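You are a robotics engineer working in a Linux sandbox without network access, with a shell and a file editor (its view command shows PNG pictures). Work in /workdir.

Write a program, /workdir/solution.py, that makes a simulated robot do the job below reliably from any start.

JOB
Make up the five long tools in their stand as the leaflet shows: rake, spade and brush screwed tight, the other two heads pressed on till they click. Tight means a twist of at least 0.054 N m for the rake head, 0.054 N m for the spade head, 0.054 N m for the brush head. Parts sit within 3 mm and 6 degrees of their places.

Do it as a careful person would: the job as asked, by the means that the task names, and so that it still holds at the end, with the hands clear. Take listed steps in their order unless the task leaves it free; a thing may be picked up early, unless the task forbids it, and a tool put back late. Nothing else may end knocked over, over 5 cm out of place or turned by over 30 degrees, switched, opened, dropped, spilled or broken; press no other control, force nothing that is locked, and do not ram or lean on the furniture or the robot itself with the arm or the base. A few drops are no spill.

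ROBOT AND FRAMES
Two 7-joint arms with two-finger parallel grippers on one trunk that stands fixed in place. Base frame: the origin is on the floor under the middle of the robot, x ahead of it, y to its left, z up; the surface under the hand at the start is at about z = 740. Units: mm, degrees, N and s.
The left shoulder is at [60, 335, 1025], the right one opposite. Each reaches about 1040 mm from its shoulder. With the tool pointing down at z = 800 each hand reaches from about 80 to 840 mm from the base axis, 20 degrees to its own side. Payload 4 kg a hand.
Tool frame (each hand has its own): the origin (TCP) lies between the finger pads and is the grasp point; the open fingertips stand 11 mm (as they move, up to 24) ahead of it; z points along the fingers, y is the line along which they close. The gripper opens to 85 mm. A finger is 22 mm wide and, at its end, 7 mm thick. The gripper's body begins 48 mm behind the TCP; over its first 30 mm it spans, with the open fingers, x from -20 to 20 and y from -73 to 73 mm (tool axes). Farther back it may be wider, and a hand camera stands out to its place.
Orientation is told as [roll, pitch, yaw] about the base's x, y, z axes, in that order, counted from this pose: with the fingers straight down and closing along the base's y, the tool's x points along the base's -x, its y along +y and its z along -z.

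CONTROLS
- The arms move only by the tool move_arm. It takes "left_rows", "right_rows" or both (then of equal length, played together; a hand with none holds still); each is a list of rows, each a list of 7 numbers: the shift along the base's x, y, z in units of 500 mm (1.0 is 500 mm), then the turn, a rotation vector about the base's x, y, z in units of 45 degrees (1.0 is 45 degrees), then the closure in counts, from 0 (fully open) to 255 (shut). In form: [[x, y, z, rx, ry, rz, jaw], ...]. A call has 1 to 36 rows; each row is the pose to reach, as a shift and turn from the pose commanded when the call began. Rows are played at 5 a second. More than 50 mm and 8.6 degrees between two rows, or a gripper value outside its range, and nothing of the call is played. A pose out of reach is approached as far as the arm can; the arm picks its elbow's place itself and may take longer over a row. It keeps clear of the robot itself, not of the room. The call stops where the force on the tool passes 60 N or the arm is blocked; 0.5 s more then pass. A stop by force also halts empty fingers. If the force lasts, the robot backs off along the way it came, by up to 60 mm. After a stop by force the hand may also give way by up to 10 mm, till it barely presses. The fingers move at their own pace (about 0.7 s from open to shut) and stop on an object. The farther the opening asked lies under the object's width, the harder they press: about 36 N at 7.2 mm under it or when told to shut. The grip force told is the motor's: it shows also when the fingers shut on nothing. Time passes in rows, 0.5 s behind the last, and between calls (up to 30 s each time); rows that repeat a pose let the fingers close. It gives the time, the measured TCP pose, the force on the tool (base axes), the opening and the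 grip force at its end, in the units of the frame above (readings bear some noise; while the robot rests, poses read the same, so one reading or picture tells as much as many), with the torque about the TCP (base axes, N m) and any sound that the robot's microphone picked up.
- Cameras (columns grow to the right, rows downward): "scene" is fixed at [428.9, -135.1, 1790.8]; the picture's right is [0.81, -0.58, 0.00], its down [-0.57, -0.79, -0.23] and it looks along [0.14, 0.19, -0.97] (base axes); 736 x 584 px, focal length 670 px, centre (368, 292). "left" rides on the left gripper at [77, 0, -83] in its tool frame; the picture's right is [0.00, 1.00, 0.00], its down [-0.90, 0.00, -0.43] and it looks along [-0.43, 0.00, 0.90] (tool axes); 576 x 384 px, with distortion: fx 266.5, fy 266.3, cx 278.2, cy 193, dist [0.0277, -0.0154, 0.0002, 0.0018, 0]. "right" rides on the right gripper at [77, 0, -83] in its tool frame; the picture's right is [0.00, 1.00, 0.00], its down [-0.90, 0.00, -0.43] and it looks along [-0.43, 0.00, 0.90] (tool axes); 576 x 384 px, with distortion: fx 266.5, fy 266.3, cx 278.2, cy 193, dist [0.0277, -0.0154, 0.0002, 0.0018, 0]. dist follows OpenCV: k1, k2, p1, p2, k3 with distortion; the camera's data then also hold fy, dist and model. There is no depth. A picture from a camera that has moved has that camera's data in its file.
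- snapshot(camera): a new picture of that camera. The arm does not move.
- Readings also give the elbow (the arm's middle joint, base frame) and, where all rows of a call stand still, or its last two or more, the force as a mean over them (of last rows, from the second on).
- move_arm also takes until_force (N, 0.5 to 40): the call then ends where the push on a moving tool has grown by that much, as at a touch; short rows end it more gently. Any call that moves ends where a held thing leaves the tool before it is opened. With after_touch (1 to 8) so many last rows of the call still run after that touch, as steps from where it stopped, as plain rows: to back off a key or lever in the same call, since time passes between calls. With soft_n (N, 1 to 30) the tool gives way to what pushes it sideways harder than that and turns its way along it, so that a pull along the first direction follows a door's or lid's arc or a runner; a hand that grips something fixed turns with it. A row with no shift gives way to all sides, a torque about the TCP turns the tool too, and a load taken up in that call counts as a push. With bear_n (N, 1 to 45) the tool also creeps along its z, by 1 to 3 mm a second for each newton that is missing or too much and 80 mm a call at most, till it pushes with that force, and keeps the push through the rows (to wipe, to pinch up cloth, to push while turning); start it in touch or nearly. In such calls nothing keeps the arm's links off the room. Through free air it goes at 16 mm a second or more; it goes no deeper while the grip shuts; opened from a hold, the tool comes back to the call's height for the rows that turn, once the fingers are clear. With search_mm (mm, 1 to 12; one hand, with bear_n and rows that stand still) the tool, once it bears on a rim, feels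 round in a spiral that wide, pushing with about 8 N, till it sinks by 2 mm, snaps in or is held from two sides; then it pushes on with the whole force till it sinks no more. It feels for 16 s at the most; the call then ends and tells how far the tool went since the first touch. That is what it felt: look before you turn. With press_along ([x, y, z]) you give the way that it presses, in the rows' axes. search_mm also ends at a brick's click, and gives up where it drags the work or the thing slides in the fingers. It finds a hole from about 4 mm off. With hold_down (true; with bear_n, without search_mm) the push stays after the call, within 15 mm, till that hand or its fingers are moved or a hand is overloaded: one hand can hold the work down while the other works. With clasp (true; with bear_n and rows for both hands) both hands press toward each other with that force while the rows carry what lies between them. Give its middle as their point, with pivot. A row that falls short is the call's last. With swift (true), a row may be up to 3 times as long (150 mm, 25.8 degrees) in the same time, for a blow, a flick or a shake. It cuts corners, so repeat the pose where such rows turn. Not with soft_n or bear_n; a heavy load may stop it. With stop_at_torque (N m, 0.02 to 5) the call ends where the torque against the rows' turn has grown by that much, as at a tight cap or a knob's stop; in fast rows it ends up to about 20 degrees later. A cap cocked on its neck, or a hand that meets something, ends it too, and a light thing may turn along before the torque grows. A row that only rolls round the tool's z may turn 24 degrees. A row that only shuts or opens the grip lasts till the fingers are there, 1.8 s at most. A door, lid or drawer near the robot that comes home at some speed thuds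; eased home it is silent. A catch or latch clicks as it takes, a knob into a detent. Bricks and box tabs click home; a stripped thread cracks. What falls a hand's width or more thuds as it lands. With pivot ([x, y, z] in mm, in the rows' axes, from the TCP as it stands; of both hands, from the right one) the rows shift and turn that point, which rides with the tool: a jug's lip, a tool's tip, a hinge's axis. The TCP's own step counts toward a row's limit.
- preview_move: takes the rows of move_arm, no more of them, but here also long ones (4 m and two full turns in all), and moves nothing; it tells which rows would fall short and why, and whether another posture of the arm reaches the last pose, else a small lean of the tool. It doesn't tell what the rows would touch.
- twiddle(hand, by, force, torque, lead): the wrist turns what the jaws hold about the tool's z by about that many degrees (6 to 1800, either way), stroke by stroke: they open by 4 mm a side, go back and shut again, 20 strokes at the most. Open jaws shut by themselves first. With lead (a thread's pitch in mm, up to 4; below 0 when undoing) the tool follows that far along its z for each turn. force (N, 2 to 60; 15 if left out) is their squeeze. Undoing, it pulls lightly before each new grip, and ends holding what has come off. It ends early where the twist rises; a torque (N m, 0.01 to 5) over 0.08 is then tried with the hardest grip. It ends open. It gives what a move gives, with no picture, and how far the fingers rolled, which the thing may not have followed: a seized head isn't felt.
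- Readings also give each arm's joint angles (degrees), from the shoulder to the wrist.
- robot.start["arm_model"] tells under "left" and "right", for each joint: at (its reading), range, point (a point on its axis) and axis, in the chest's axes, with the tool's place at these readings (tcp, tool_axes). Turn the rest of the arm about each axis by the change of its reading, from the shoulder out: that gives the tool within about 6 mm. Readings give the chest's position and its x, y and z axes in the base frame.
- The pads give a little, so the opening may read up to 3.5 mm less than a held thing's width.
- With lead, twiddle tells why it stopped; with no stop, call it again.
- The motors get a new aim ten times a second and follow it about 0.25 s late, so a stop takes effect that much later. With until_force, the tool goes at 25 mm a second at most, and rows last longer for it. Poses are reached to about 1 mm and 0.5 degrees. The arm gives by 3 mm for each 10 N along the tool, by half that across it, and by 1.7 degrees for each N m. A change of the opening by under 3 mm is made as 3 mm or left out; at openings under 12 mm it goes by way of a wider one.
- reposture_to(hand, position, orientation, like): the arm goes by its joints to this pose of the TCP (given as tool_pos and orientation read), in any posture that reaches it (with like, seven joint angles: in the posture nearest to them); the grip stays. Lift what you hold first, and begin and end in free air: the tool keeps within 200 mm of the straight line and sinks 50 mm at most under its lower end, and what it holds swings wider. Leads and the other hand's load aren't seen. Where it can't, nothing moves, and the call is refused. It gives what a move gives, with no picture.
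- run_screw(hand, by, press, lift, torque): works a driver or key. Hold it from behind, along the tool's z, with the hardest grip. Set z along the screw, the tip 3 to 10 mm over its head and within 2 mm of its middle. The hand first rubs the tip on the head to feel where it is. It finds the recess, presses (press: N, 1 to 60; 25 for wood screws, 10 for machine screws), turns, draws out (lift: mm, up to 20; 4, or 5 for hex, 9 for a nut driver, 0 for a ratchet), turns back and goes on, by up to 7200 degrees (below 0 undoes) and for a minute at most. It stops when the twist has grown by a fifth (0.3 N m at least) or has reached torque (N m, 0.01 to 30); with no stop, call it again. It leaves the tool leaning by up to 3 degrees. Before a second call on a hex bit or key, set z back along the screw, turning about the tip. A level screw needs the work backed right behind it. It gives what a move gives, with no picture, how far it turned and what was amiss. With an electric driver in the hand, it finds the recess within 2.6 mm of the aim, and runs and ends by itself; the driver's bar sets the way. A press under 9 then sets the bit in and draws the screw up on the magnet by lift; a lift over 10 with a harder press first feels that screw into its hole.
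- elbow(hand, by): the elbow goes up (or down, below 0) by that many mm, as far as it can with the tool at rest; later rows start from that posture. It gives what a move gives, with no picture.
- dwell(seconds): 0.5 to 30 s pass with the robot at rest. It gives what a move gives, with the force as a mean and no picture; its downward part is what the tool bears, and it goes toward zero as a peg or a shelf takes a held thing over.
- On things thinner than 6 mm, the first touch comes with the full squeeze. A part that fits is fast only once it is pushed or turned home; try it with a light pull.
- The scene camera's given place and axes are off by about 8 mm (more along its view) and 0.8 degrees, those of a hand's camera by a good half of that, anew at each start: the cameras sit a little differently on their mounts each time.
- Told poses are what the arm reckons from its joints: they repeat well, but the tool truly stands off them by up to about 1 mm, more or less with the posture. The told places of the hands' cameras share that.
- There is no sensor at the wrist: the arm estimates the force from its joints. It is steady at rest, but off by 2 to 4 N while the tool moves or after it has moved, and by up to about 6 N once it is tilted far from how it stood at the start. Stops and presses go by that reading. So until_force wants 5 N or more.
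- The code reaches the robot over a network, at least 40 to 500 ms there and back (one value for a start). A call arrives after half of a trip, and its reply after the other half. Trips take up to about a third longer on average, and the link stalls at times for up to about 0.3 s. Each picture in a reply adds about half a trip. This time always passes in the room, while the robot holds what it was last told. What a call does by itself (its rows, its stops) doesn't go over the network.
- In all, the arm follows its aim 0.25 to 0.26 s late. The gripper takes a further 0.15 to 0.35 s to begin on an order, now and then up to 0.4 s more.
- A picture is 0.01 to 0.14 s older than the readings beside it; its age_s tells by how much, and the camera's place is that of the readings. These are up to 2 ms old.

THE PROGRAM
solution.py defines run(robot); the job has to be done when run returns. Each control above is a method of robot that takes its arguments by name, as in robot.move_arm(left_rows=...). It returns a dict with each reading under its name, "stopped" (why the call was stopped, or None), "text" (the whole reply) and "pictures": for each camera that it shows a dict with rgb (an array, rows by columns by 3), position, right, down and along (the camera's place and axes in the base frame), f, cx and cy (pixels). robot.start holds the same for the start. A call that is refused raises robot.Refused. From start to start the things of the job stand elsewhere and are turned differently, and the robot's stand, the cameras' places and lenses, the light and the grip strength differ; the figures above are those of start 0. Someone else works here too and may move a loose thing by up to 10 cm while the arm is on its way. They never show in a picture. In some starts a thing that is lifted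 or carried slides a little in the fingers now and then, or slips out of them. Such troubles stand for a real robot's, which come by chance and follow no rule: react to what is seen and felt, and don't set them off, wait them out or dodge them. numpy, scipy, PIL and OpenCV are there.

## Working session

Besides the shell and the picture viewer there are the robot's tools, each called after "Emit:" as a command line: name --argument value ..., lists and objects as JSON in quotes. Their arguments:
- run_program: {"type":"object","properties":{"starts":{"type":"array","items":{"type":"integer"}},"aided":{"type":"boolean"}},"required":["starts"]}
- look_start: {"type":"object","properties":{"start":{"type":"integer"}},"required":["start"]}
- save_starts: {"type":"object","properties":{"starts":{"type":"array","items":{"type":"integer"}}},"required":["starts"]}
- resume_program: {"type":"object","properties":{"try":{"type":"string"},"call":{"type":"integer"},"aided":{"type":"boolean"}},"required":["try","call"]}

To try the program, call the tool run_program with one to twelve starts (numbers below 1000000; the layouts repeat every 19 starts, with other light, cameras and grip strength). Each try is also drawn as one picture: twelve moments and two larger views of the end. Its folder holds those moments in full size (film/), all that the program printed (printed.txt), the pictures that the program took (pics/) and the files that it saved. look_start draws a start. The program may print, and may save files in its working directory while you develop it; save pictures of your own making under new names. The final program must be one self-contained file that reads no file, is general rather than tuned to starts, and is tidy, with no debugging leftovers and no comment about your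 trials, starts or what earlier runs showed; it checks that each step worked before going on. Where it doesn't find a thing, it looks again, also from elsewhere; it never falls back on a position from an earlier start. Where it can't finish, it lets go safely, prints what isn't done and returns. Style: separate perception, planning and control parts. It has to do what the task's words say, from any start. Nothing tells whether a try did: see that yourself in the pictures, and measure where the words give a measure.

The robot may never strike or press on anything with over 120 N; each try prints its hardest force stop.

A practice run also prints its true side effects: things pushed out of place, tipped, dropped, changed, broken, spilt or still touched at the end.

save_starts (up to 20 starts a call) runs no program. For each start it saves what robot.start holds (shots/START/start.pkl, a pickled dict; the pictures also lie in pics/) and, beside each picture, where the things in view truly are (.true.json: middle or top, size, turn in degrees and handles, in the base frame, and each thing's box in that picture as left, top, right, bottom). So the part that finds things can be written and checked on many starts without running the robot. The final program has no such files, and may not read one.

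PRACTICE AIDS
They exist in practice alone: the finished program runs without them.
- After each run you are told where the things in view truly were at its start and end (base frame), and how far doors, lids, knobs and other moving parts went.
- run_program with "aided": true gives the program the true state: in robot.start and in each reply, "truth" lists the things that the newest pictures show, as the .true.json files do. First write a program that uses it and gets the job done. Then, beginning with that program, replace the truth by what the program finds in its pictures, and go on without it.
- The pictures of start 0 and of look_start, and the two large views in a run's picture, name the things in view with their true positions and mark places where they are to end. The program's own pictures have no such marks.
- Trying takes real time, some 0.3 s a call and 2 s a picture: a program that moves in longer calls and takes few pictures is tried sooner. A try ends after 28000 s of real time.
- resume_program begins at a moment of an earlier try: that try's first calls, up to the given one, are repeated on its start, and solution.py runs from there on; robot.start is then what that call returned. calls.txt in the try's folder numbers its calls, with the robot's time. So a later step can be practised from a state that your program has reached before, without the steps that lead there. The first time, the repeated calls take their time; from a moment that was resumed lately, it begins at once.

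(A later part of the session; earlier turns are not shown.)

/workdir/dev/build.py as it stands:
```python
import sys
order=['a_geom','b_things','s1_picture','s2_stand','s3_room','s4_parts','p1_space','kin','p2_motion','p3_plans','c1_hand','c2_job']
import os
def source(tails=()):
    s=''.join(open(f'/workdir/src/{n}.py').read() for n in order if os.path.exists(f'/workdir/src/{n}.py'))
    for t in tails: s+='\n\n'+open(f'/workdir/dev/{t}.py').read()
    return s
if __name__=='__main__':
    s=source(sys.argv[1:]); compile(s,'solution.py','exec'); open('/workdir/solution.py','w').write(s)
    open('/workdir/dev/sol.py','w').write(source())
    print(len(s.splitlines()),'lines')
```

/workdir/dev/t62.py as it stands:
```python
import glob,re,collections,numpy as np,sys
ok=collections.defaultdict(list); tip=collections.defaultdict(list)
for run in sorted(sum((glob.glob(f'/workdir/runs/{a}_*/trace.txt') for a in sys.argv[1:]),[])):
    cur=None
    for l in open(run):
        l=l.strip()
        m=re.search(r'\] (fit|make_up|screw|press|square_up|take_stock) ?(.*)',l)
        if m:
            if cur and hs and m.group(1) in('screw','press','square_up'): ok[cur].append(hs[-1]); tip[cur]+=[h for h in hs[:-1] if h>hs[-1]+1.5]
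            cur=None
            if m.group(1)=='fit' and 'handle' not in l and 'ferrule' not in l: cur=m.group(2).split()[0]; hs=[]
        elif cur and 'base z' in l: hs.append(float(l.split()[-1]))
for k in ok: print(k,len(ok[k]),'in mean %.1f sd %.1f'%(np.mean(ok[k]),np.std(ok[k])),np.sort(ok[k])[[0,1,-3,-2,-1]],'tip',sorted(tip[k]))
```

```bash
cd /workdir; cat src/c2_job.py
```

```text
# ======================================================================================================
# Control: both arms in the workplace
# ======================================================================================================

class Crew:
    """The two arms, of which one works at a time, and what they know of the workplace."""

    def __init__(self, robot):
        self.hands = self.left, self.right = Hand(robot, "left"), Hand(robot, "right")
        self.world, self.busy, self.rests = World(), None, {}
        self.world.wall = max(self.world.wall, self.left.pose.p[1] + 105.0)
        for hand in self.hands:
            poses = [Pose(np.array([440.0, hand.chain.shoulder[1] * share, 1170.0]), tool_axes(0.0))
                     for share in (0.95, 0.8)]
            self.rests[hand] = next(Planner(hand.chain, hand.q, self.world).look(poses))

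    def other(self, hand):
        return self.left if hand is self.right else self.right

    def planner(self, hand, world=None):
        other = self.other(hand)
        return Planner(hand.chain, hand.q, world or self.world, arm_blocks(other.chain, self.rests[other]))

    def best(self, plan_with):
        """The cheaper of the two hands' plans, with the hand in place of the cost, or None."""
        plans = [(plan_with(self.planner(hand)), hand) for hand in self.hands]
        plans = [(plan[0] + 15.0 * (hand is not self.busy), hand, *plan[1:]) for plan, hand in plans if plan]
        return min(plans, key=lambda plan: plan[0])[1:] if plans else None

    def travel(self, hand, postures):
        """Goes through free air to the first of the postures to which there is a way."""
        other = self.other(hand)
        if self.busy is other:
            self.park(other)
        self.busy = hand
        reach = Reach(hand.chain, obstacles(self.world) + arm_blocks(other.chain, other.q), hand.opening, hand.load)
        goals, rest = list(islice(postures, 8)), self.rests[hand]
        ways = chain((stops for q in goals for stops in ([q], [rest, q])),
                     ([via, q] for q in goals[:2] for via in reach.byways(hand.q, q)))
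        for stops in ways:
            routes = [reach.route(start, goal) for start, goal in zip([hand.q] + stops, stops)]
            if None not in routes and all(hand.swing(leg) for leg in chain(*routes)):
                return
        raise NoWay(f"the {hand.side} arm found no way")

    def park(self, hand):
        self.travel(hand, [self.rests[hand]])
        self.busy = None

    def look(self, poses, hand=None):
        """A picture from the first of the poses that the hand, or else either hand, can get to."""
        if hand is None:
            hands = sorted(self.hands, key=lambda hand: hand is not self.busy)
            hand = next((hand for hand in hands if any(True for _ in self.planner(hand).look(poses))), hands[0])
        self.travel(hand, self.planner(hand).look(poses))
        hand.open(85.0)
        return hand.picture()

    def looks(self, pose_lists, hand=None):
        """A picture for each list of poses, as far as they can be got to."""
        pictures = []
        for poses in pose_lists:
            with suppress(NoWay):
                pictures.append(self.look(poses, hand))
        return pictures

    # ---- finding things

    def look_round(self, turn_number=0):
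        """Each hand's pictures of the mat from above; every other time from other spots."""
        near, far, middle, wide = [(480.0, 720.0, 40.0, 260.0), (550.0, 790.0, -50.0, 230.0),
                                   (440.0, 650.0, 130.0, 250.0)][turn_number % 3]
        views = {}
        for hand in sorted(self.hands, key=lambda hand: hand is not self.busy):
            outer = min(middle + wide * np.sign(hand.chain.shoulder[1]), self.world.wall - 150.0)
            spots = [(near, outer), (far, outer), (far if hand is self.left else near, middle)]
            views[hand] = self.looks([[look_pose(np.array([x, y, TABLE]), height, 0.0, lean) for height in (350.0, 400.0)
                                       for lean in (STRAIGHT_DOWN, 18.0, 33.0, 10.0, 40.0)] for x, y in spots], hand)
        return views

    def locate_stand(self):
        """Looks round till the stand is found; gives the pictures."""
        for turn_number in range(3):
            views = self.look_round(turn_number)
            stand = find_stand(views[self.left] + views[self.right])
            if stand is not None:
                self.world.stand = stand
                return views
        raise Mishap("the stand is nowhere to be seen")

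    def survey(self):
        """Finds the stand, the cameras' true places, the bounds of the workplace and the parts."""
        for hand in self.hands:
            hand.correct(np.zeros(9))
            self.park(hand)
        views, seen = self.locate_stand(), {}
        pictures = views[self.left] + views[self.right]
        self.world = find_limits(pictures, self.world)
        for hand in sorted(self.hands, key=lambda hand: hand is not self.busy):
            stand, outward = self.world.stand, np.sign(hand.chain.shoulder[1])
            close = self.looks([[look_pose(stand.top, distance, stand.inward + outward * side * share, lean)
                                 for distance in (210.0, 250.0) for share in (1.0, 0.6, 0.0)]
                                for side, lean in ((25.0, 35.0), (0.0, 68.0), (-60.0, 40.0))], hand)
            seen[hand] = calibrate(views[hand] + close, stand)
            if seen[hand] is None:
                raise Mishap(f"the {hand.side} camera did not get a good view of the stand")
        if np.linalg.norm(seen[self.left][1].top - seen[self.right][1].top) > 12.0:
            raise Mishap("the two cameras do not agree on the stand")
        self.world.stand = mean_stand([stand for _, stand in seen.values()])
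        for hand, (fix, stand) in seen.items():
            hand.correct(np.r_[fix, self.world.stand.top - stand.top])
            for picture in views[hand]:
                picture.correct(hand.fix)
        self.world = find_limits(pictures, self.world)
        self.locate_parts(pictures, fallen=False)

    def locate_parts(self, pictures, fallen):
        """Finds the parts that are not in the stand: doubtful ones from close by, missing ones from elsewhere."""
        wanted = [kind for panel in LEAFLET for kind, slot in panel if (kind.role, slot) not in self.world.fitted]
        visited, turn_numbers = [np.zeros(3)], [1, 2]
        while True:
            found, count = find_parts(pictures, self.world, wanted, fallen), len(pictures)
            self.world.loose = [part for _, part in found]
            for quality, part in found:
                new = len(visited) < 12 and np.linalg.norm(visited - part.middle, axis=1).min() > 50.0
                if new and (quality < CLEAR or part.raised):
                    visited.append(part.middle)
                    pictures = pictures + self.looks(close_looks(part))
            if len(pictures) == count:
                if len(found) == len(wanted) or not turn_numbers:
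                    return
                pictures = sum(self.look_round(turn_numbers.pop(0)).values(), pictures)

    def measure(self, picture, kind, slot):
        """How a part sits in the stand, or None if the picture does not show it there."""
        stand = refit_stand([picture], self.world)
        if stand is None:
            return None
        self.world.stand = stand
        quality, seat = refit_seated(picture, self.world, kind, slot)
        return seat if quality > FAINT and -3.0 < seat.height < 8.0 else None

    def inspect(self, kind, slot, hand=None):
        """Looks at a part's place in the stand, from further sides if need be; gives what `measure` gives.
        A blade has to show from two sides, which together tell how it faces."""
        seats = []
        for sides in ((40.0, 32.0), (-40.0, -32.0), (20.0, 8.0), (-20.0, -8.0)) if kind.bladed else ((0.0,), (25.0, -25.0)):
            poses = [inspection(self.world.stand, slot, distance, side, lean)
                     for side in sides for distance in (235.0, 270.0) for lean in (62.0, 54.0, 70.0)]
            seats += filter(None, [self.measure(picture, kind, slot) for picture in self.looks([poses], hand)])
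            if len(seats) > kind.bladed:
                self.world.fitted.add((kind.role, slot))
                return Seat.mean(seats)
        self.world.fitted.discard((kind.role, slot))
        return None

    # ---- taking and putting down

    def pick(self, part, hand, grasp, posture):
        """Has a close look at a part and lifts it; tells whether it did, or found it lying otherwise than planned for."""
        name = part.kind.name
        hand.open(grasp.opening)
        self.travel(hand, [posture])
        quality, seen = refit_loose(hand.picture(), self.world, part)
        if quality < FAINT:
            raise Mishap(f"the {name} is not where it was")
        self.world.loose = self.world.without(part).loose + [seen]
        grasp = grasp_of(seen, grasp.style)
        if abs(seen.axis @ part.axis) < 0.9 or self.planner(hand).pick(seen, grasp, 1.0) is None:
            return False
        hand.go(grasp.hover)
        if self.reach_for(hand, grasp):
            hand.shut()
            if hand.holds(grasp.width):
                hand.load = grasp.held
                hand.go(grasp.lifted, step=12.0)
                if hand.holds(grasp.width):
                    self.world = self.world.without(seen)
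                    return True
        self.world.missed.append((part.kind, grasp.style.side, grasp.style.lean))
        self.set_down(hand, grasp)
        raise Mishap(f"the fingers did not get the {name} as they should")

    @staticmethod
    def reach_for(hand, grasp):
        """Brings the open fingers gently round a part; tells whether they got there."""
        near = grasp.pose.shifted(-30.0 * grasp.pose.R[:, 2])
        for _ in range(2):
            hand.go(near, step=15.0)
            hand.trim(near)
            hand.line(hand.aim.shifted(grasp.pose.p - near.p), step=5.0, until_force=9.0)
            if np.linalg.norm(hand.pose.p - grasp.pose.p) < 3.0:
                return True
        hand.go(near, step=15.0)
        return False

    def check_hold(self, hand):
        """Sees how the held part sits in the fingers; gives the picture less what the part hides."""
        picture, kind = hand.picture(), hand.load.kind
        quality, held = refit_held(picture, hand.load)
        if not hand.holds(kind.width) or quality < FAIR:
            raise Mishap(f"the {kind.name} has slipped")
        hand.load, before = held, hand.load
        if held.axis @ before.axis < np.cos(np.radians(20.0)):
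            raise Mishap(f"the {kind.name} has tipped in the fingers")
        return picture.behind(corners_of([held.carried_to(picture.tool)]))

    def set_down(self, hand, grasp):
        """Lowers what the hand holds to the table, lets go and backs off."""
        if not hand.empty and hand.pose.p[2] > grasp.pose.p[2] + 2.0:
            hand.line(grasp.pose, step=4.0, until_force=8.0)
        hand.open(max(grasp.opening, hand.width + 8.0))
        hand.go(grasp.hover, step=15.0)

    def put_down(self, hand, suits):
        """Lays the held part on a free spot, if possible on one that suits."""
        spots = partial(self.planner(hand).put_down, hand.load, hand.width)
        for part, grasp, posture in islice(chain(spots(suits), spots(lambda part: True)), 5):
            with suppress(NoWay):
                self.travel(hand, [posture])
                if hand.empty:
                    raise Mishap(f"the {part.kind.name} has slipped out")
                self.set_down(hand, grasp)
                self.world.loose.append(part)
                return
        raise Mishap("the part could not be put down")


# ======================================================================================================
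# Control: the job
# ======================================================================================================

THREAD, TIGHT = 4 * 360.0, 0.054     # how far a head turns before it seats, and the twist asked for (N m)
SURE = 3                             # the torque reading is noisy: by so many, firm strokes must outnumber slack ones
SQUARE = 3.0                         # a wiper that faces no more than this off the row of tools is left as it is
# Where to feel for a hole: back and aside from where it was seen.
SPOTS = np.array([(0, 0), (-1, 0), (1, 0), (-0.5, 0.9), (-0.5, -0.9), (0.5, 0.9), (0.5, -0.9), (-2, 0), (2, 0)])


@dataclass(frozen=True)
class Feel:
    """How a sort of part is felt into its place."""
    depth: float        # how far below the rim the hand aims
    force: float
    needed: float       # how far below the rim the part has to come
    pitch: float        # of the spots
    lead: float = 0.0   # how far beyond the place the hand aims, as it draws back a little on its way down

    @staticmethod
    def of(kind):
        if kind.role != "head":
            return Feel(22.0, 8.0, 16.0, 1.5) if kind is FERRULE else Feel(14.0, 8.0, 8.0, 1.7)
        return Feel(14.0, 6.0, 3.4, 2.1, 0.9) if kind.screwed else Feel(24.0, 13.0, 3.4, 2.1, 0.9)


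class Job(Crew):
    def __init__(self, robot):
        super().__init__(robot)
        self.step, self.done, self.fastened, self.turned, self.upset = None, set(), set(), {}, False

    def run(self):
        try:
            self.persist(self.survey, self.let_go, 4)
            with suppress(GivenUp):
                self.persist(self.clear_the_way, self.take_stock, 4)
            for panel in LEAFLET:
                self.persist(partial(self.work_through, panel), self.take_stock, 12)
        except GivenUp:
            print("Giving up.")
        finally:
            self.finish()

    def persist(self, action, recover, tries):
        """Does something; after each mishap it recovers and goes on, unless the same one keeps coming back."""
        setbacks = []
        while len(setbacks) < tries and setbacks[-4:] != setbacks[-1:] * 4 or not setbacks:
            try:
                if self.upset:
                    recover()
                    self.upset = False
                return action()
            except Mishap as mishap:
                print(f"Setback: {mishap}.")
                setbacks.append(str(mishap))
                self.upset = True
        raise GivenUp

    def let_go(self):
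        """Gets the working hand empty and out into free air."""
        hand = self.busy
        if hand is None:
            return
        reach = Reach(hand.chain, obstacles(self.world), hand.opening, hand.load)
        if not hand.empty:
            if reach.hand_room([hand.pose]) < 5.0:
                hand.go(hand.aim.shifted(45.0 * Z), step=10.0)
            self.put_down(hand, self.fits_later)
        else:
            hand.open(max(hand.width, SCREW_OPENING))
            if reach.hand_room([hand.pose]) < 10.0:
                hand.go(hand.aim.shifted(-55.0 * hand.aim.R[:, 2]), step=15.0)

    def take_stock(self):
        self.let_go()
        pictures = sum(self.locate_stand().values(), [])
        self.world.stand = refit_stand(pictures, self.world) or self.world.stand
        if self.step is not None:
            self.inspect(*self.step)
        self.locate_parts(pictures, fallen=True)

    def finish(self):
        for action in (self.let_go, self.drop_load, *(partial(self.park, hand) for hand in self.hands)):
            with suppress(Mishap):
                action()
        missing = [f"the {kind.name} at the {COLOURS[slot]} dot" for panel in LEAFLET for kind, slot in panel
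                   if (kind, slot) not in self.done]
        print("Not done: " + ", ".join(missing) + "." if missing else "All five tools are made up.")

    def drop_load(self):
        """As a last resort, sets a held part down on whatever is below it."""
        hand = self.busy
        if hand is not None and not hand.empty:
            for _ in range(4):
                depth = np.clip(hand.pose.p[2] - TABLE - 20.0, 0.0, 150.0)
                floor = hand.pose.p[2] - depth
                hand.sink(depth, 8.0, 5.0)
                if depth < 150.0 or hand.pose.p[2] > floor + 3.0:
                    break
            hand.open(40.0)
            hand.go(hand.aim.shifted(-55.0 * hand.aim.R[:, 2]), step=15.0)

    # ---- the order of work

    def fits_later(self, part):
        """Whether a part could be fitted from where it is when its turn comes."""
        number = next(n for n, panel in enumerate(LEAFLET) if part.kind in dict(panel))
        slot = 2 if part.kind is FERRULE else part.kind.slot
        left = [other for other in self.world.loose if any(other.kind in dict(panel) for panel in LEAFLET[number + 1:])]
        handles = {("handle", other) for other in SLOTS if other != slot or number > 0}
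        later = replace(self.world, loose=left + [part], fitted=self.world.fitted | handles)
        return any(self.planner(hand, later).pick_and_fit(part, slot) for hand in self.hands)

    def move_one_of(self, parts):
        """Brings one of the parts to a better spot; tells whether a hand could get at any."""
        for part in parts:
            plan = self.best(lambda planner: planner.pick_to_move(part))
            if plan is not None:
                if self.pick(part, *plan):
                    self.put_down(plan[0], self.fits_later)
                return True
        return False

    def clear_the_way(self):
        """Brings out the parts that would be out of reach once the handles stand."""
        awkward = [part for part in self.world.loose if not self.fits_later(part)]
        while self.move_one_of(awkward):
            awkward = [part for part in awkward if part in self.world.loose]

    def work_through(self, panel):
        """Does the steps of one panel of the leaflet, in whichever order their parts can be got at."""
        for _ in range(3 * len(panel)):
            steps = [step for step in panel if step not in self.done]
            if not steps:
                return
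            if not any(self.make_up(*step) for step in steps):
                parts = [part for part in self.world.loose if part.kind in dict(steps)]
                if not parts:
                    raise Mishap(f"the {steps[0][0].name} is nowhere to be seen")
                hindering = sorted(self.world.loose, key=lambda other: gap_between(other, parts[0]))[1:2]
                if not self.move_one_of(parts + hindering):
                    raise Mishap(f"no hand can get at the {parts[0].kind.name}")
        raise Mishap("the work is not getting on")

    def make_up(self, kind, slot):
        """Does one step of the leaflet; tells whether there was a way to."""
        if (kind.role, slot) not in self.world.fitted:
            hole = self.world.stand.hole(slot)
            parts = sorted((p for p in self.world.loose if p.kind is kind), key=lambda p: np.linalg.norm(p.middle - hole))
            plans = ((part, self.best(lambda planner: planner.pick_and_fit(part, slot))) for part in parts)
            part, plan = next(((part, plan) for part, plan in plans if plan is not None), (None, None))
            if plan is None:
                return False
            self.step = None
            if not self.pick(part, *plan):
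                return True
            self.step, self.turned[kind] = (kind, slot), 0.0
            self.fit(plan[0], kind, slot)
        self.step = kind, slot
        if kind.role == "head" and kind not in self.fastened:
            if kind is WIPER:
                self.square_up(kind)
            if (self.screw if kind.screwed else self.press)(kind):
                self.fastened.add(kind)
        seat = self.inspect(kind, slot)
        if seat is None or seat.height > (2.0 if kind.role == "head" and kind not in self.fastened else 4.5):
            self.fastened.discard(kind)
            raise Mishap(f"the {kind.name} is not home")
        self.done.add(self.step)
        return True

    # ---- fitting

    def fit(self, hand, kind, slot):
        """Takes the held part to the stand and puts it in; if it does not go in, measures anew."""
        self.check_hold(hand)
        for aside in (0.0, 15.0, -25.0, 25.0, 0.0):
            fitting = self.sight(hand, kind, slot, aside)
            if fitting is not None and self.lower(hand, kind, slot, fitting):
                hand.open(kind.width + 10.0)
                self.world.fitted.add((kind.role, slot))
                hand.go(hand.aim.shifted(fitting.withdrawn.p - fitting.home.p), step=15.0)
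                return
        raise Mishap(f"the {kind.name} did not go in")

    def sight(self, hand, kind, slot, aside):
        """Measures the held part and the stand in one picture. Gives the way in, or None if the stand is not
        where it was or the part has slid so far that the way has to be planned anew."""
        planned, plan = hand.load, self.planner(hand).fit(hand.load, slot, aside)
        if plan is None:
            raise Mishap(f"the {kind.name} cannot be fitted as it is held")
        self.travel(hand, plan[2])
        picture = self.check_hold(hand)
        stand = refit_stand([picture], self.world)
        self.world.stand = stand or recover_stand(picture, self.world) or self.world.stand
        if stand is None or (np.linalg.norm(planned.pose.way_to(hand.load.pose), axis=1) > [10.0, 5.0]).any():
            return None
        return Fitting.of(hand.load, stand.seated(kind, slot), plan[1].swing)

    def lower(self, hand, kind, slot, fitting):
        """Feels the part down into or onto its place, at spots round the one that was seen; tells whether it went.
        It is in when it has come well below the rim, but not past its home, nor tipped."""
        feel, head = Feel.of(kind), kind.role == "head"
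        hand.go(fitting.approach, step=15.0, turn_step=5.0)
        hand.go(fitting.entry, step=15.0)
        for back, aside in feel.pitch * SPOTS:
            above = fitting.above.shifted((back - feel.lead) * fitting.away + aside * np.cross(Z, fitting.away))
            hand.go(above, step=10.0)
            hand.trim(above)
            hand.sink(6.0 + feel.depth, feel.force)
            if head or not hand.holds(kind.width):
                self.check_hold(hand)
            height = hand.pose.world(hand.load.pose.p)[2] - self.world.stand.seated(kind, slot).pose.p[2]
            if -2.5 < height < fitting.drop - feel.needed:
                hand.sink(*((height + 12.0, 13.0) if head else (height + 2.0, 10.0, 5.0)))
                hand.rest(1.0)
                return True
            hand.go(hand.aim.shifted((above.p[2] - hand.aim.p[2]) * Z), step=10.0)
        hand.go(fitting.entry)
        hand.go(fitting.approach)
        return False

    # ---- making heads fast

    def come_to(self, head, plan_with):
        """Brings a hand before a head on its stud and has a look. Gives the hand, its plan and the head's home."""
        plan = self.best(plan_with)
        if plan is None:
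            raise Mishap(f"no hand can get at the {head.name} on its handle")
        hand, move, postures = plan
        self.travel(hand, postures)
        hand.open(85.0)
        if self.measure(hand.picture(), head, head.slot) is None and self.inspect(head, head.slot, hand) is None:
            raise Mishap(f"the {head.name} is not on its stud")
        self.travel(hand, postures)
        return hand, replace(move, axis=self.world.stand.seated(head, head.slot).pose.p)

    def press(self, head):
        """Presses a head on with the side of the shut fingers; tells whether it clicked."""
        hand, press = self.come_to(head, lambda planner: planner.pressing(head))
        hand.shut()
        hand.go(press.entry, step=15.0, turn_step=5.0)
        hand.go(press.over, step=15.0)
        clicks = hand.clicks
        for force in (28.0, 38.0):
            if hand.clicks == clicks:
                hand.sink(15.0 + 1.3 * force, force, step=3.0)
                hand.go(press.over, step=10.0)
        hand.go(press.entry, step=15.0)
        return hand.clicks > clicks

    def reach_round(self, head):
        """Brings the open fingers round the socket of a head on its stud. Gives the hand and its widest stroke."""
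        hand, stroke = self.come_to(head, lambda planner: planner.screwing(head))
        hand.open(SCREW_OPENING)
        hand.go(stroke.entry, step=15.0, turn_step=5.0)
        hand.go(stroke.at(0.5), step=12.0)
        return hand, stroke

    def square_up(self, head):
        """Turns a press-on head on its stud till it faces as in the leaflet."""
        for _ in range(5):
            seat = self.inspect(head, head.slot)
            if seat is None:
                raise Mishap(f"the {head.name} is not on its stud")
            if abs(seat.facing) < SQUARE:
                return
            hand, stroke = self.reach_round(head)
            share = np.clip(seat.facing / stroke.angle, -1.0, 1.0) / 2
            hand.follow((SCREW_OPENING, stroke.through(0.5, 0.5 - share)), (0.0, stroke.through(0.5 - share, 0.5 + share)))
            hand.sink(14.0, 13.0)
            hand.open(SCREW_OPENING)
            hand.go(stroke.at(0.5), turn_step=5.0)
            hand.go(stroke.entry, step=15.0)
        raise Mishap(f"the {head.name} does not face as it should")

    def screw(self, head):
        """Turns a head stroke by stroke till it resists with the twist that is asked for."""
        hand, stroke = self.reach_round(head)
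        hand.follow((SCREW_OPENING, stroke.through(0.5, 0.0)))
        forth, back = (0.0, stroke.through(0.0, 1.0)), (SCREW_OPENING, stroke.through(1.0, 0.0))
        firm, limit = 0, max(self.turned.get(head, 0.0), THREAD) + 900.0
        while True:
            turned = self.turned[head] = self.turned.get(head, 0.0) + stroke.angle
            if turned <= THREAD and turned % 360 > stroke.angle:
                hand.follow(forth, back)
                continue
            hand.follow(forth)
            gripped, twist = hand.holds(head.width), hand.twist_about(stroke.axis)
            hand.open(SCREW_OPENING)
            twist -= hand.twist_about(stroke.axis)
            note("twist", head.name, turned, round(twist, 3), gripped)
            firm = firm + 1 if twist > TIGHT and turned > THREAD else max(firm - 1, 0)
            if firm == SURE or not gripped or turned > limit:
                break
            hand.follow(back)
        hand.follow((SCREW_OPENING, stroke.through(1.0, 0.5)))
        hand.go(stroke.entry, step=15.0)
        if firm < SURE:
            raise Mishap(f"the {head.name} did not get tight")
        return True


def note(*what):
    pass


def run(robot):
    Job(robot).run()
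```

```bash
cd /workdir/dev; python build.py logtail; cat logtail.py
```

```text
2436 lines
import pickle, sys, time, traceback, json
LOG, CALLS, STATE, SNAPS = [], [], {"t": 0.0}, []
_T0 = time.process_time()
_TRACE = open("trace.txt", "w")
_print = print


def note(*what):
    _print(f"[{STATE['t']:.0f}s c{len(CALLS)} p{len(LOG)}]", *what, file=_TRACE, flush=True)


def print(*what):
    note("PRINT", *what)
    _print(f"{STATE['t']:.0f}", *[str(w)[:300] for w in what])


def dump(part):
    return None if part is None else (part.kind.name, part.pose.p, part.pose.R)


class Spy:
    def __init__(self, robot):
        self.robot, self.start, self.Refused = robot, robot.start, robot.Refused

    def __getattr__(self, name):
        def call(**k):
            try:
                reply = getattr(self.robot, name)(**k)
            except self.Refused as e:
                CALLS.append(dict(name=name, args=k, refused=str(e)))
                note("   refused", name, str(e)[:200])
                raise
            STATE["t"], STATE["reply"] = reply.get("time_s", STATE["t"]), reply
            CALLS.append(dict(name=name, args=k, reply={a: b for a, b in reply.items() if a not in ("pictures", "truth")}))
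            if reply.get("heard"): note("   heard", reply["heard"])
            if reply.get("stopped") and "until_force" not in k: note("   STOPPED", name, reply["stopped"])
            return reply
        return call


_picture0 = Hand.picture


def _picture(self):
    pic = _picture0(self)
    reply = STATE["reply"]
    data = reply["pictures"][self.side]
    pic.truth = reply.get("truth", [])
    names = [f.name for f in traceback.extract_stack()[:-1] if not f.name.startswith("<") and f.name not in ("look", "looks", "g")]
    f, w = sys._getframe(1), STATE["job"].world
    LOG.append(dict(tag=names[-1], side=self.side, data={k: v for k, v in data.items() if k != "rgb"}, p=self.pose.p - self.fix[6:], R=self.pose.R,
                    width=self.width, truth=pic.truth, fix=self.fix, load=dump(self.load), task=STATE.get("task"), call=len(CALLS),
                    part=dump(f.f_locals.get("part")) if isinstance(f.f_locals.get("part"), Part) else None,
                    loose=[dump(p) for p in w.loose], fitted=set(w.fitted),
                    stand=None if w.stand is None else (w.stand.top, w.stand.yaw), limits=(w.front, w.wall, w.border, w.leaflet)))
    return pic


Hand.picture = _picture


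def snap():
    job = STATE["job"]; w = job.world
    SNAPS.append(dict(call=len(CALLS), loose=[dump(p) for p in w.loose], fitted=set(w.fitted), stand=(w.stand.top, w.stand.yaw),
                      limits=(w.front, w.wall, w.border, w.leaflet), done=[(k.name, s) for k, s in job.done], busy=job.busy and job.busy.side,
                      hands={h.side: dict(jaw=h.jaw, opening=h.opening, fix=h.fix) for h in job.hands}))


def traced(cls, name, show=lambda *a: "", after=None):
    f = getattr(cls, name)
    def g(self, *a, **k):
        if name == "make_up": STATE["task"] = (a[0].name, a[1]); snap()
        if show: note(name, show(*a), f"cpu {time.process_time() - _T0:.0f}" if name in ("make_up", "take_stock", "clear_the_way") else "")
        r = f(self, *a, **k)
        if after: note("  ", name, "->", after(self, r, *a))
        return r
    setattr(cls, name, g)


def nearest(part, truth):
    ts = [t for t in truth if t["name"].split()[0] == part.kind.name.split()[0]]
    if not ts: return "no truth"
    t = min(ts, key=lambda t: np.linalg.norm(t["centre"] - part.middle))
    return f"err {(part.middle - t['centre']).round(1)} tilt {t['tilt']}"


def yaw_of(kind, truth):
    ts = {t["name"].split()[0]: t for t in truth}
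    return f"yaw {wrap(2 * (ts[kind.name]['yaw'] - ts['tool']['yaw'])) / 2:.0f}" if kind.name in ts and "tool" in ts and kind.role == "head" else ""


def seen_by(name, show):
    f = globals()[name]
    def g(*a, **k):
        r = f(*a, **k)
        note("    ", name, show(r, *a))
        return r
    globals()[name] = g


def stand_err(stand, truth):
    ts = [t for t in truth if t["name"] == "tool stand"]
    return "none" if stand is None else "" if not ts else f"err {(stand.top[:2] - ts[0]['centre'][:2]).round(1)} z {stand.top[2]:.1f} yaw {wrap(stand.yaw - ts[0]['yaw']):.1f}"


seen_by("refit_loose", lambda r, pic, w, part: f"q {r[0]:.2f} moved {(r[1].middle - part.middle).round(1)} {nearest(r[1], pic.truth)}")
seen_by("refit_held", lambda r, pic, held: f"q {r[0]:.2f} moved {(r[1].pose.p - held.pose.p).round(1)} {np.linalg.norm(held.pose.way_to(r[1].pose)[1]):.1f}deg w {pic.opening} {nearest(r[1].carried_to(pic.tool), pic.truth)}")
seen_by("refit_stand", lambda r, pics, w: stand_err(r, [t for pic in pics for t in pic.truth]))
seen_by("refit_seated", lambda r, pic, w, kind, slot: f"q {r[0]:.2f} h {r[1].height:.1f} f {r[1].facing:.1f} true {nearest(w.stand.seated(kind, slot), pic.truth)} {yaw_of(kind, pic.truth)}")
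seen_by("calibrate", lambda r, pics, stand: "none" if r is None else f"{len(pics)} pics fix {r[0].round(1)} {stand_err(r[1], pics[-1].truth)}")
seen_by("find_limits", lambda w, *a: f"front {w.front} wall {w.wall} border {w.border} leaflet {w.leaflet[0].round()} {w.leaflet[1:]}")
seen_by("find_parts", lambda r, pics, w, wanted, fallen: f"{len(r)}/{len(wanted)} " + " ".join(
    f"{p.kind.name[:3]}:{q:.2f}" + ("" if min([np.linalg.norm(p.middle - t['centre']) for pic in pics for t in pic.truth if t['name'][:3] == p.kind.name[:3]] or [0]) < 8 else "(WRONG)") for q, p in r))
traced(Job, "make_up", lambda kind, slot: f"{kind.name} {slot}")
traced(Job, "fit", lambda hand, kind, slot: f"{kind.name} {slot}")
traced(Job, "pick", lambda part, hand, grasp, *a: f"{part.kind.name} {part.middle.round()} {hand.side} {np.round(list(vars(grasp.style).values())).tolist()}")
for _name in ("put_down", "square_up", "reach_round", "screw", "press", "survey", "take_stock", "clear_the_way", "finish"):
    traced(Job, _name)
traced(Hand, "sink", None, lambda h, r, depth, force, *a: f"of {depth:.1f} at {force} N: tcp {h.pose.p.round(1)} f {h.force} w {h.width}"
       + ("" if h.load is None else f" base z {h.load.carried_to(h.pose).pose.p[2]:.1f}"))
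_swing0 = Hand.swing


def _swing(self, q):
    ok = _swing0(self, q)
    if ok and np.abs(self.q - q).max() > 15: note("   other posture", self.side, self.q.round(), q.round())
    return ok


Hand.swing = _swing
_init0 = Job.__init__


def _init(self, robot):
    STATE["job"] = self
    _init0(self, robot)


Job.__init__ = _init
_run0 = run


def run(robot):
    try:
        _run0(Spy(robot))
    except Exception:
        _print(traceback.format_exc()[-1500:])
    finally:
        print(f"end, cpu {time.process_time() - _T0:.0f}, {len(LOG)} pictures")
        pickle.dump(LOG, open("log.pkl", "wb"))
        pickle.dump((CALLS, SNAPS, robot.start.get("arm_model")), open("calls.pkl", "wb"))
```

Emit:
run_program --starts '[11,8,10,12,13,15]' --aided true

```text
start 11: the program ran to its end; ended at 1953 s after 949 calls; force stops 0; side effects: none; picture: runs/041_start11/film.png
truly, at the start (base frame, mm): tool stand middle [691.0, 166.0, 761.0], turned -94.0 degrees; red tool handle middle [518.0, 101.0, 748.0], turned -99.0 degrees; ferrule middle [766.0, 345.0, 747.0], turned -164.0 degrees; yellow tool handle middle [545.0, 250.0, 748.0], turned -90.0 degrees; ferrule middle [529.0, 306.0, 747.0], turned -107.0 degrees; green tool handle middle [543.0, 43.0, 748.0], turned -82.0 degrees; ferrule middle [676.0, 410.0, 747.0], turned 43.0 degrees; blue tool handle middle [539.0, 198.0, 748.0], turned -98.0 degrees; ferrule middle [639.0, 351.0, 747.0], turned 1.0 degrees; white tool handle middle [545.0, 150.0, 748.0], turned -90.0 degrees; ferrule middle [474.0, 405.0, 747.0], turned -171.0 degrees; rake head middle [580.0, -34.0, 745.0], turned 66.0 degrees; spade head middle [677.0, -91.0, 745.0], turned 98.0 degrees; brush head middle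 [538.0, -218.0, 747.0], turned -170.0 degrees; tamper head middle [796.0, -141.0, 751.0], turned -180.0 degrees; wiper head middle [746.0, -37.0, 748.0], turned -155.0 degrees
truly, at the end (base frame, mm): tool stand middle [691.0, 166.0, 761.0], turned -94.0 degrees; yellow tool handle middle [703.0, 220.0, 830.0], turned -95.0 degrees; green tool handle middle [699.0, 166.0, 830.0], turned -95.0 degrees; ferrule middle [696.0, 110.0, 837.0], turned -6.0 degrees; blue tool handle middle [695.0, 111.0, 830.0], turned -94.0 degrees; ferrule middle [703.0, 221.0, 837.0], turned -33.0 degrees; white tool handle middle [691.0, 56.0, 830.0], turned -94.0 degrees; ferrule middle [692.0, 56.0, 837.0], turned 109.0 degrees; spade head middle [703.0, 220.0, 926.0], turned 87.0 degrees; brush head middle [699.0, 166.0, 920.0], turned -174.0 degrees; tamper head middle [696.0, 111.0, 921.0], turned 167.0 degrees; wiper head middle [692.0, 56.0, 923.0], turned 87.0 degrees
469 Setback: the fingers did not get the white handle as they should.
1953 All five tools are made up.
1953 end, cpu 43, 99 pictures

start 8: the program ran to its end; ended at 1708 s after 897 calls; force stops 0; side effects: none; picture: runs/041_start8/film.png
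truly, at the start (base frame, mm): tool stand middle [653.0, 169.0, 761.0], turned -90.0 degrees; red tool handle middle [490.0, 93.0, 748.0], turned -89.0 degrees; ferrule middle [578.0, 491.0, 747.0], turned -76.0 degrees; yellow tool handle middle [480.0, 233.0, 748.0], turned -89.0 degrees; ferrule middle [440.0, 464.0, 747.0], turned 87.0 degrees; green tool handle middle [488.0, 57.0, 748.0], turned -88.0 degrees; ferrule middle [551.0, 340.0, 747.0], turned 175.0 degrees; blue tool handle middle [497.0, 183.0, 748.0], turned -90.0 degrees; ferrule middle [733.0, 406.0, 747.0], turned 2.0 degrees; white tool handle middle [505.0, 135.0, 748.0], turned -96.0 degrees; ferrule middle [660.0, 462.0, 747.0], turned 167.0 degrees; rake head middle [544.0, -1.0, 745.0], turned -149.0 degrees; spade head middle [726.0, -29.0, 745.0], turned -19.0 degrees; brush head middle [436.0, -27.0, 747.0], turned -178.0 degrees; tamper head middle [548.0, -163.0, 751.0], turned -23.0 degrees; wiper head middle [485.0, -91.0, 748.0], turned 177.0 degrees
truly, at the end (base frame, mm): tool stand middle [653.0, 169.0, 761.0], turned -90.0 degrees; red tool handle middle [661.0, 279.0, 830.0], turned -91.0 degrees; ferrule middle [661.0, 113.0, 837.0], turned -137.0 degrees; yellow tool handle middle [661.0, 224.0, 830.0], turned -92.0 degrees; ferrule middle [660.0, 58.0, 837.0], turned -18.0 degrees; green tool handle middle [661.0, 168.0, 830.0], turned -92.0 degrees; ferrule middle [662.0, 279.0, 837.0], turned 70.0 degrees; blue tool handle middle [660.0, 113.0, 830.0], turned -90.0 degrees; ferrule middle [661.0, 224.0, 837.0], turned -14.0 degrees; white tool handle middle [660.0, 59.0, 830.0], turned -90.0 degrees; ferrule middle [661.0, 169.0, 837.0], turned 136.0 degrees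; rake head middle [661.0, 279.0, 922.0], turned 88.0 degrees; spade head middle [661.0, 224.0, 926.0], turned 93.0 degrees; tamper head middle [661.0, 113.0, 921.0], turned 180.0 degrees; wiper head middle [660.0, 59.0, 923.0], turned 89.0 degrees; riser pipe middle [710.0, -400.0, 824.0], turned -90.0 degrees
1708 All five tools are made up.
1708 end, cpu 31, 91 pictures

start 10: the program ran to its end; ended at 1850 s after 957 calls; force stops 0; side effects: none; picture: runs/041_start10/film.png
truly, at the start (base frame, mm): tool stand middle [697.0, 153.0, 761.0], turned -89.0 degrees; red tool handle middle [540.0, 97.0, 748.0], turned -93.0 degrees; ferrule middle [699.0, 400.0, 747.0], turned -77.0 degrees; yellow tool handle middle [545.0, 250.0, 748.0], turned -90.0 degrees; ferrule middle [546.0, 313.0, 747.0], turned -37.0 degrees; green tool handle middle [530.0, 51.0, 748.0], turned -97.0 degrees; ferrule middle [785.0, 125.0, 747.0], turned -175.0 degrees; blue tool handle middle [548.0, 192.0, 748.0], turned -91.0 degrees; ferrule middle [487.0, 305.0, 747.0], turned -3.0 degrees; white tool handle middle [526.0, 139.0, 748.0], turned -89.0 degrees; ferrule middle [778.0, 275.0, 747.0], turned 120.0 degrees; rake head middle [655.0, -78.0, 745.0], turned 97.0 degrees; spade head middle [791.0, 3.0, 745.0], turned -18.0 degrees; brush head middle [465.0, -156.0, 747.0], turned 118.0 degrees; tamper head middle [665.0, -153.0, 751.0], turned 134.0 degrees; wiper head middle [541.0, -64.0, 748.0], turned -178.0 degrees
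truly, at the end (base frame, mm): tool stand middle [697.0, 153.0, 761.0], turned -89.0 degrees; red tool handle middle [704.0, 263.0, 830.0], turned -91.0 degrees; ferrule middle [705.0, 154.0, 837.0], turned -123.0 degrees; yellow tool handle middle [705.0, 208.0, 830.0], turned -91.0 degrees; ferrule middle [705.0, 209.0, 837.0], turned -82.0 degrees; green tool handle middle [705.0, 153.0, 830.0], turned -91.0 degrees; ferrule middle [708.0, 43.0, 837.0], turned 91.0 degrees; blue tool handle middle [706.0, 98.0, 830.0], turned -89.0 degrees; ferrule middle [706.0, 98.0, 837.0], turned -62.0 degrees; white tool handle middle [707.0, 43.0, 830.0], turned -89.0 degrees; ferrule middle [704.0, 264.0, 837.0], turned 55.0 degrees; rake head middle [704.0, 263.0, 922.0], turned 88.0 degrees; spade head middle [705.0, 208.0, 926.0], turned 92.0 degrees; brush head middle [705.0, 153.0, 920.0], turned 170.0 degrees; tamper head middle [706.0, 98.0, 921.0], turned 180.0 degrees; wiper head middle [708.0, 43.0, 923.0], turned 91.0 degrees
680 Setback: the fingers did not get the ferrule as they should.
1850 All five tools are made up.
1850 end, cpu 36, 98 pictures

start 12: the program ran to its end; ended at 1898 s after 987 calls; force stops 0; side effects: none; picture: runs/041_start12/film.png
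truly, at the start (base frame, mm): tool stand middle [686.0, 85.0, 761.0], turned -91.0 degrees; red tool handle middle [516.0, 56.0, 748.0], turned -87.0 degrees; ferrule middle [478.0, 301.0, 747.0], turned -82.0 degrees; yellow tool handle middle [643.0, 290.0, 748.0], turned -92.0 degrees; ferrule middle [668.0, 361.0, 747.0], turned -54.0 degrees; green tool handle middle [550.0, -14.0, 748.0], turned -111.0 degrees; ferrule middle [773.0, 124.0, 747.0], turned 155.0 degrees; blue tool handle middle [527.0, 158.0, 748.0], turned -83.0 degrees; ferrule middle [523.0, 255.0, 747.0], turned 95.0 degrees; white tool handle middle [521.0, 102.0, 748.0], turned -91.0 degrees; ferrule middle [787.0, 406.0, 747.0], turned 110.0 degrees; rake head middle [473.0, -129.0, 745.0], turned -103.0 degrees; spade head middle [621.0, -185.0, 745.0], turned 35.0 degrees; brush head middle [645.0, -114.0, 747.0], turned 104.0 degrees; tamper head middle [715.0, -167.0, 751.0], turned 65.0 degrees; wiper head middle [772.0, -10.0, 748.0], turned 34.0 degrees
truly, at the end (base frame, mm): tool stand middle [686.0, 85.0, 761.0], turned -91.0 degrees; ferrule middle [693.0, 30.0, 837.0], turned -143.0 degrees; yellow tool handle middle [695.0, 140.0, 830.0], turned -93.0 degrees; green tool handle middle [694.0, 85.0, 830.0], turned -93.0 degrees; blue tool handle middle [692.0, 30.0, 830.0], turned -91.0 degrees; ferrule middle [695.0, 141.0, 837.0], turned 50.0 degrees; white tool handle middle [691.0, -25.0, 830.0], turned -91.0 degrees; ferrule middle [690.0, -25.0, 837.0], turned 64.0 degrees; spade head middle [695.0, 140.0, 926.0], turned 90.0 degrees; brush head middle [694.0, 85.0, 920.0], turned 165.0 degrees; tamper head middle [692.0, 30.0, 921.0], turned -171.0 degrees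; wiper head middle [691.0, -25.0, 923.0], turned 89.0 degrees
722 Setback: the rake has tipped in the fingers.
1898 All five tools are made up.
1898 end, cpu 32, 102 pictures

start 13: the program ran to its end; ended at 1906 s after 912 calls; force stops 0; side effects: none; picture: runs/041_start13/film.png
truly, at the start (base frame, mm): tool stand middle [741.0, 59.0, 761.0], turned 92.0 degrees; red tool handle middle [578.0, 51.0, 748.0], turned -96.0 degrees; ferrule middle [785.0, 426.0, 747.0], turned -161.0 degrees; yellow tool handle middle [592.0, 243.0, 748.0], turned -90.0 degrees; ferrule middle [584.0, 405.0, 747.0], turned 98.0 degrees; green tool handle middle [595.0, 0.0, 748.0], turned -90.0 degrees; ferrule middle [744.0, 359.0, 747.0], turned -38.0 degrees; blue tool handle middle [591.0, 162.0, 748.0], turned -82.0 degrees; ferrule middle [658.0, 490.0, 747.0], turned 93.0 degrees; white tool handle middle [577.0, 117.0, 748.0], turned -90.0 degrees; ferrule middle [565.0, 366.0, 747.0], turned 2.0 degrees; rake head middle [849.0, 102.0, 745.0], turned -10.0 degrees; spade head middle [532.0, -55.0, 745.0], turned -32.0 degrees; brush head middle [629.0, -247.0, 747.0], turned 101.0 degrees; tamper head middle [718.0, -191.0, 751.0], turned 19.0 degrees; wiper head middle [603.0, -125.0, 748.0], turned -55.0 degrees
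truly, at the end (base frame, mm): tool stand middle [741.0, 59.0, 761.0], turned 92.0 degrees; red tool handle middle [736.0, -51.0, 830.0], turned -91.0 degrees; ferrule middle [732.0, 59.0, 837.0], turned 152.0 degrees; yellow tool handle middle [734.0, 4.0, 830.0], turned -91.0 degrees; ferrule middle [730.0, 114.0, 837.0], turned 58.0 degrees; green tool handle middle [733.0, 59.0, 830.0], turned -91.0 degrees; ferrule middle [735.0, -51.0, 837.0], turned -83.0 degrees; blue tool handle middle [731.0, 114.0, 830.0], turned -88.0 degrees; ferrule middle [729.0, 169.0, 837.0], turned 35.0 degrees; white tool handle middle [729.0, 169.0, 830.0], turned -88.0 degrees; ferrule middle [734.0, 4.0, 837.0], turned -45.0 degrees; rake head middle [736.0, -51.0, 922.0], turned 91.0 degrees; spade head middle [734.0, 4.0, 926.0], turned 91.0 degrees; brush head middle [733.0, 59.0, 920.0], turned -166.0 degrees; tamper head middle [731.0, 114.0, 921.0], turned 172.0 degrees; wiper head middle [729.0, 169.0, 923.0], turned 91.0 degrees
1663 Setback: the right arm was stopped on its way.
1906 All five tools are made up.
1906 end, cpu 29, 103 pictures

start 15: the program ran to its end; ended at 2021 s after 876 calls; force stops 0; side effects: none; picture: runs/041_start15/film.png
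truly, at the start (base frame, mm): tool stand middle [721.0, 13.0, 761.0], turned -103.0 degrees; red tool handle middle [546.0, -40.0, 748.0], turned -96.0 degrees; ferrule middle [610.0, 239.0, 747.0], turned -44.0 degrees; yellow tool handle middle [540.0, 101.0, 748.0], turned -102.0 degrees; ferrule middle [644.0, 273.0, 747.0], turned 1.0 degrees; green tool handle middle [602.0, -170.0, 748.0], turned -95.0 degrees; ferrule middle [488.0, 193.0, 747.0], turned 171.0 degrees; blue tool handle middle [528.0, 34.0, 748.0], turned -88.0 degrees; ferrule middle [663.0, 225.0, 747.0], turned -54.0 degrees; white tool handle middle [545.0, 0.0, 748.0], turned -90.0 degrees; ferrule middle [735.0, 259.0, 747.0], turned 143.0 degrees; rake head middle [790.0, -322.0, 745.0], turned 4.0 degrees; spade head middle [472.0, -171.0, 745.0], turned 148.0 degrees; brush head middle [715.0, -313.0, 747.0], turned -163.0 degrees; tamper head middle [544.0, -251.0, 751.0], turned -105.0 degrees; wiper head middle [627.0, -332.0, 748.0], turned 114.0 degrees
truly, at the end (base frame, mm): tool stand middle [721.0, 13.0, 761.0], turned -103.0 degrees; red tool handle middle [754.0, 118.0, 830.0], turned -102.0 degrees; ferrule middle [729.0, 12.0, 837.0], turned -71.0 degrees; yellow tool handle middle [741.0, 65.0, 830.0], turned -105.0 degrees; ferrule middle [716.0, -42.0, 837.0], turned -43.0 degrees; green tool handle middle [728.0, 11.0, 830.0], turned -105.0 degrees; ferrule middle [702.0, -96.0, 837.0], turned 84.0 degrees; blue tool handle middle [715.0, -42.0, 830.0], turned -104.0 degrees; ferrule middle [741.0, 65.0, 837.0], turned -82.0 degrees; white tool handle middle [702.0, -96.0, 830.0], turned -104.0 degrees; ferrule middle [754.0, 119.0, 837.0], turned 131.0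 degrees; rake head middle [754.0, 118.0, 922.0], turned 78.0 degrees; spade head middle [741.0, 65.0, 926.0], turned 73.0 degrees; brush head middle [728.0, 11.0, 920.0], turned 154.0 degrees; tamper head middle [715.0, -42.0, 921.0], turned 157.0 degrees; wiper head middle [702.0, -96.0, 923.0], turned 76.0 degrees
691 Setback: the fingers did not get the ferrule as they should.
2020 All five tools are made up.
2020 end, cpu 30, 96 pictures
```

```bash
cd /workdir/dev; cat tr.sh; python t62.py '041*' | tail -20; for s in 11 8 10 12 13 15; do echo == $s; grep -E "twist|heard" ../runs/041_start$s/trace.txt | sed -E 's/^\[[^]]*\] +//' | awk '/twist/{printf "%s:%d:%s ", substr($2,1,2), $3, $4; next}{printf "[%s] ", $0}' | cut -c1-900; echo; done
```

```text
#!/bin/bash
# tr.sh run from to [width]
sed -e 's/\[ */[/g; s/  */ /g' /workdir/runs/$1/trace.txt | awk -v a=$2 -v b=$3 '{t=substr($1,2)+0; if (t>=a && t<=b) print}' | cut -c1-${4:-170}
rake 6 in mean 902.9 sd 0.9 [902.  902.1 902.6 903.5 904.5] tip [908.2]
spade 6 in mean 902.7 sd 0.6 [902.  902.3 902.7 902.9 903.9] tip [909.0, 909.2]
brush 6 in mean 902.7 sd 1.3 [901.6 901.7 902.4 903.3 905.4] tip []
tamper 6 in mean 900.5 sd 2.2 [897.9 898.1 901.9 902.3 903.5] tip [901.5, 901.6, 902.2]
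wiper 6 in mean 902.1 sd 1.4 [899.1 902.1 902.7 903.1 903.3] tip [901.9, 903.8, 904.0]
== 11
ra:80:0.001 ra:400:-0.024 ra:720:0.023 ra:800:0.021 ra:1120:0.002 ra:1440:0.043 ra:1520:0.137 ra:1600:0.287 ra:1680:0.168 sp:40:-0.004 sp:360:0.011 sp:400:0.014 sp:720:0.015 sp:760:0.029 sp:1080:0.014 sp:1120:0.022 sp:1440:0.036 sp:1480:0.135 sp:1520:0.019 sp:1560:0.055 sp:1600:0.18 sp:1640:0.148 br:50:-0.011 br:400:0.042 br:750:0.003 br:1100:0.017 br:1450:-0.029 br:1500:0.322 br:1550:0.236 br:1600:0.206 [heard snap] [heard snap] 

== 8
ra:35:-0.004 ra:385:0.012 ra:735:0.018 ra:1085:-0.012 ra:1470:0.086 ra:1505:0.15 ra:1540:0.088 sp:45:0.178 sp:360:0.01 sp:405:0.032 sp:720:-0.001 sp:765:-0.003 sp:1080:-0.297 sp:1125:0.017 sp:1440:0.061 sp:1485:-0.075 sp:1530:0.088 sp:1575:0.289 sp:1620:0.042 sp:1665:0.065 sp:1710:0.118 br:55:-0.004 br:385:0.18 br:770:-0.012 br:1100:-0.002 br:1485:0.152 br:1540:0.209 br:1595:0.056 [heard snap] [heard snap] 

== 10
ra:80:0.049 ra:400:-0.002 ra:720:0.052 ra:800:-0.004 ra:1120:-0.02 ra:1440:-0.027 ra:1520:-0.012 ra:1600:0.091 ra:1680:0.036 ra:1760:0.29 ra:1840:0.172 ra:1920:0.121 sp:45:-0.001 sp:360:0.042 sp:405:-0.014 sp:720:-0.001 sp:765:-0.005 sp:1080:-0.011 sp:1125:-0.036 sp:1440:0.062 sp:1485:0.306 sp:1530:0.241 sp:1575:-0.211 sp:1620:0.127 sp:1665:0.176 br:55:0.208 br:385:0.07 br:770:-0.021 br:1100:-0.105 br:1485:0.067 br:1540:0.056 br:1595:0.169 [heard snap] [heard snap] 

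== 12
ra:45:0.031 ra:360:0.029 ra:405:-0.003 ra:720:-0.018 ra:765:-0.038 ra:1080:-0.071 ra:1125:-0.002 ra:1440:-0.012 ra:1485:0.075 ra:1530:0.084 ra:1575:-0.087 ra:1620:0.103 ra:1665:0.089 sp:55:0.018 sp:385:0.168 sp:770:0.002 sp:1100:0.04 sp:1485:0.296 sp:1540:0.013 sp:1595:0.079 sp:1650:-0.209 sp:1705:0.097 sp:1760:0.284 sp:1815:0.059 br:55:-0.076 br:385:0.0 br:770:0.011 br:1100:-0.031 br:1485:0.037 br:1540:0.119 br:1595:0.137 br:1650:0.134 [heard snap] [heard snap] 

== 13
ra:65:0.009 ra:390:0.073 ra:780:0.003 ra:1105:0.13 ra:1495:0.216 ra:1560:0.119 ra:1625:0.101 sp:55:-0.017 sp:385:0.0 sp:770:0.006 sp:1100:0.058 sp:1485:0.164 sp:1540:0.075 sp:1595:0.058 br:55:0.001 br:385:0.001 br:770:-0.017 br:1100:0.018 br:1485:0.214 br:1540:0.324 br:1595:0.182 [heard snap] [heard snap] 

== 15
ra:80:0.03 ra:400:-0.006 ra:720:-0.012 ra:800:0.007 ra:1120:0.01 ra:1440:0.053 ra:1520:0.133 ra:1600:0.19 ra:1680:0.252 sp:50:-0.011 sp:400:0.014 sp:750:-0.009 sp:1100:0.013 sp:1450:0.022 sp:1500:0.087 sp:1550:0.229 sp:1600:0.14 br:55:0.034 br:385:-0.059 br:770:-0.022 br:1100:-0.003 br:1485:0.096 br:1540:0.321 br:1595:0.224 [heard snap] [heard snap] 
```

```bash
cd /workdir/dev; ./tr.sh 041_start13 1590 1720 170; echo; ./tr.sh 041_start12 680 760 170
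```

```text
[1598s c749 p77] refit_held q 0.53 moved [-0.2 2.3 -0.1] 0.0deg w 14.0 err [0.5 -1.1 -1. ] tilt 21
[1598s c749 p77] refit_stand err [-1.1 0.2] z 782.3 yaw -0.3
[1610s c755 p77] sink -> of 30.0 at 13.0 N: tcp [714.7 114.7 907.7] f [2.9 1.8 -0.6] w 13.7 base z 903.2
[1612s c757 p78] refit_held q 0.44 moved [-1.2 0.1 -0.7] 0.0deg w 13.7 err [1.1 -1.3 -1.9] tilt 1
[1615s c759 p78] sink -> of 13.8 at 13.0 N: tcp [713.5 114.5 907.7] f [4.1 1.3 -0.4] w 13.7 base z 901.9
[1620s c762 p78] press 
[1625s c766 p79] refit_stand err [-0.6 -0.3] z 782.0 yaw -0.2
[1625s c766 p79] refit_seated q 0.57 h 4.0 f 0.0 true err [-0.3 -0.6 -4. ] tilt 0 yaw 80
[1634s c770 p79] heard snap
[1634s c770 p79] sink -> of 51.4 at 28.0 N: tcp [715. 113.6 957.2] f [1.2 1.6 -1.7] w 0.0
[1642s c776 p80] refit_stand err [-1.1 -0.4] z 782.2 yaw -0.2
[1642s c776 p80] refit_seated q 0.57 h 0.5 f 0.0 true err [-0.9 -0.7 0.2] tilt 3 yaw 80
[1642s c776 p80] make_up wiper 4 cpu 22
[1642s c776 p80] pick wiper [604. -125. 748.] right [0.0, 0.0, 6.0, 0.0, 1.0, 0.0, 0.0] 
[1651s c781 p81] refit_loose q 0.65 moved [0. 0. 0.] err [1. 0.3 0. ] tilt 90
[1659s c786 p81] fit wiper 4 
[1660s c788 p82] refit_held q 0.65 moved [0.2 -0.3 0.1] 0.0deg w 14.0 err [0.7 -0.1 -0.1] tilt 90
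[1663s c789 p82] STOPPED reposture_to stopped (right hand): the held thing left the tool; the commanded pose is now the measured one
[1663s c789 p82] PRINT Setback: the right arm was stopped on its way.
[1663s c789 p82] take_stock cpu 23
[1713s c816 p88] refit_stand err [-0.3 -0.1] z 781.8 yaw -0.4

[690s c425 p54] refit_loose q 0.66 moved [0.2 -0.1 0. ] err [2.3 0.5 0.1] tilt 101
[697s c430 p54] fit rake 0 
[698s c432 p55] refit_held q 0.69 moved [0. 0.1 0. ] 2.3deg w 13.9 err [2. -0.3 -0.1] tilt 100
[702s c434 p55] refused reposture_to it found no way there; nothing moved
[722s c442 p56] refit_held q 0.53 moved [5.5 0.7 -2.5] 43.0deg w 13.6 err [-0. -0.6 1.6] tilt 72
[722s c442 p56] PRINT Setback: the rake has tipped in the fingers.
[722s c442 p56] take_stock cpu 19
[722s c442 p56] put_down 
```

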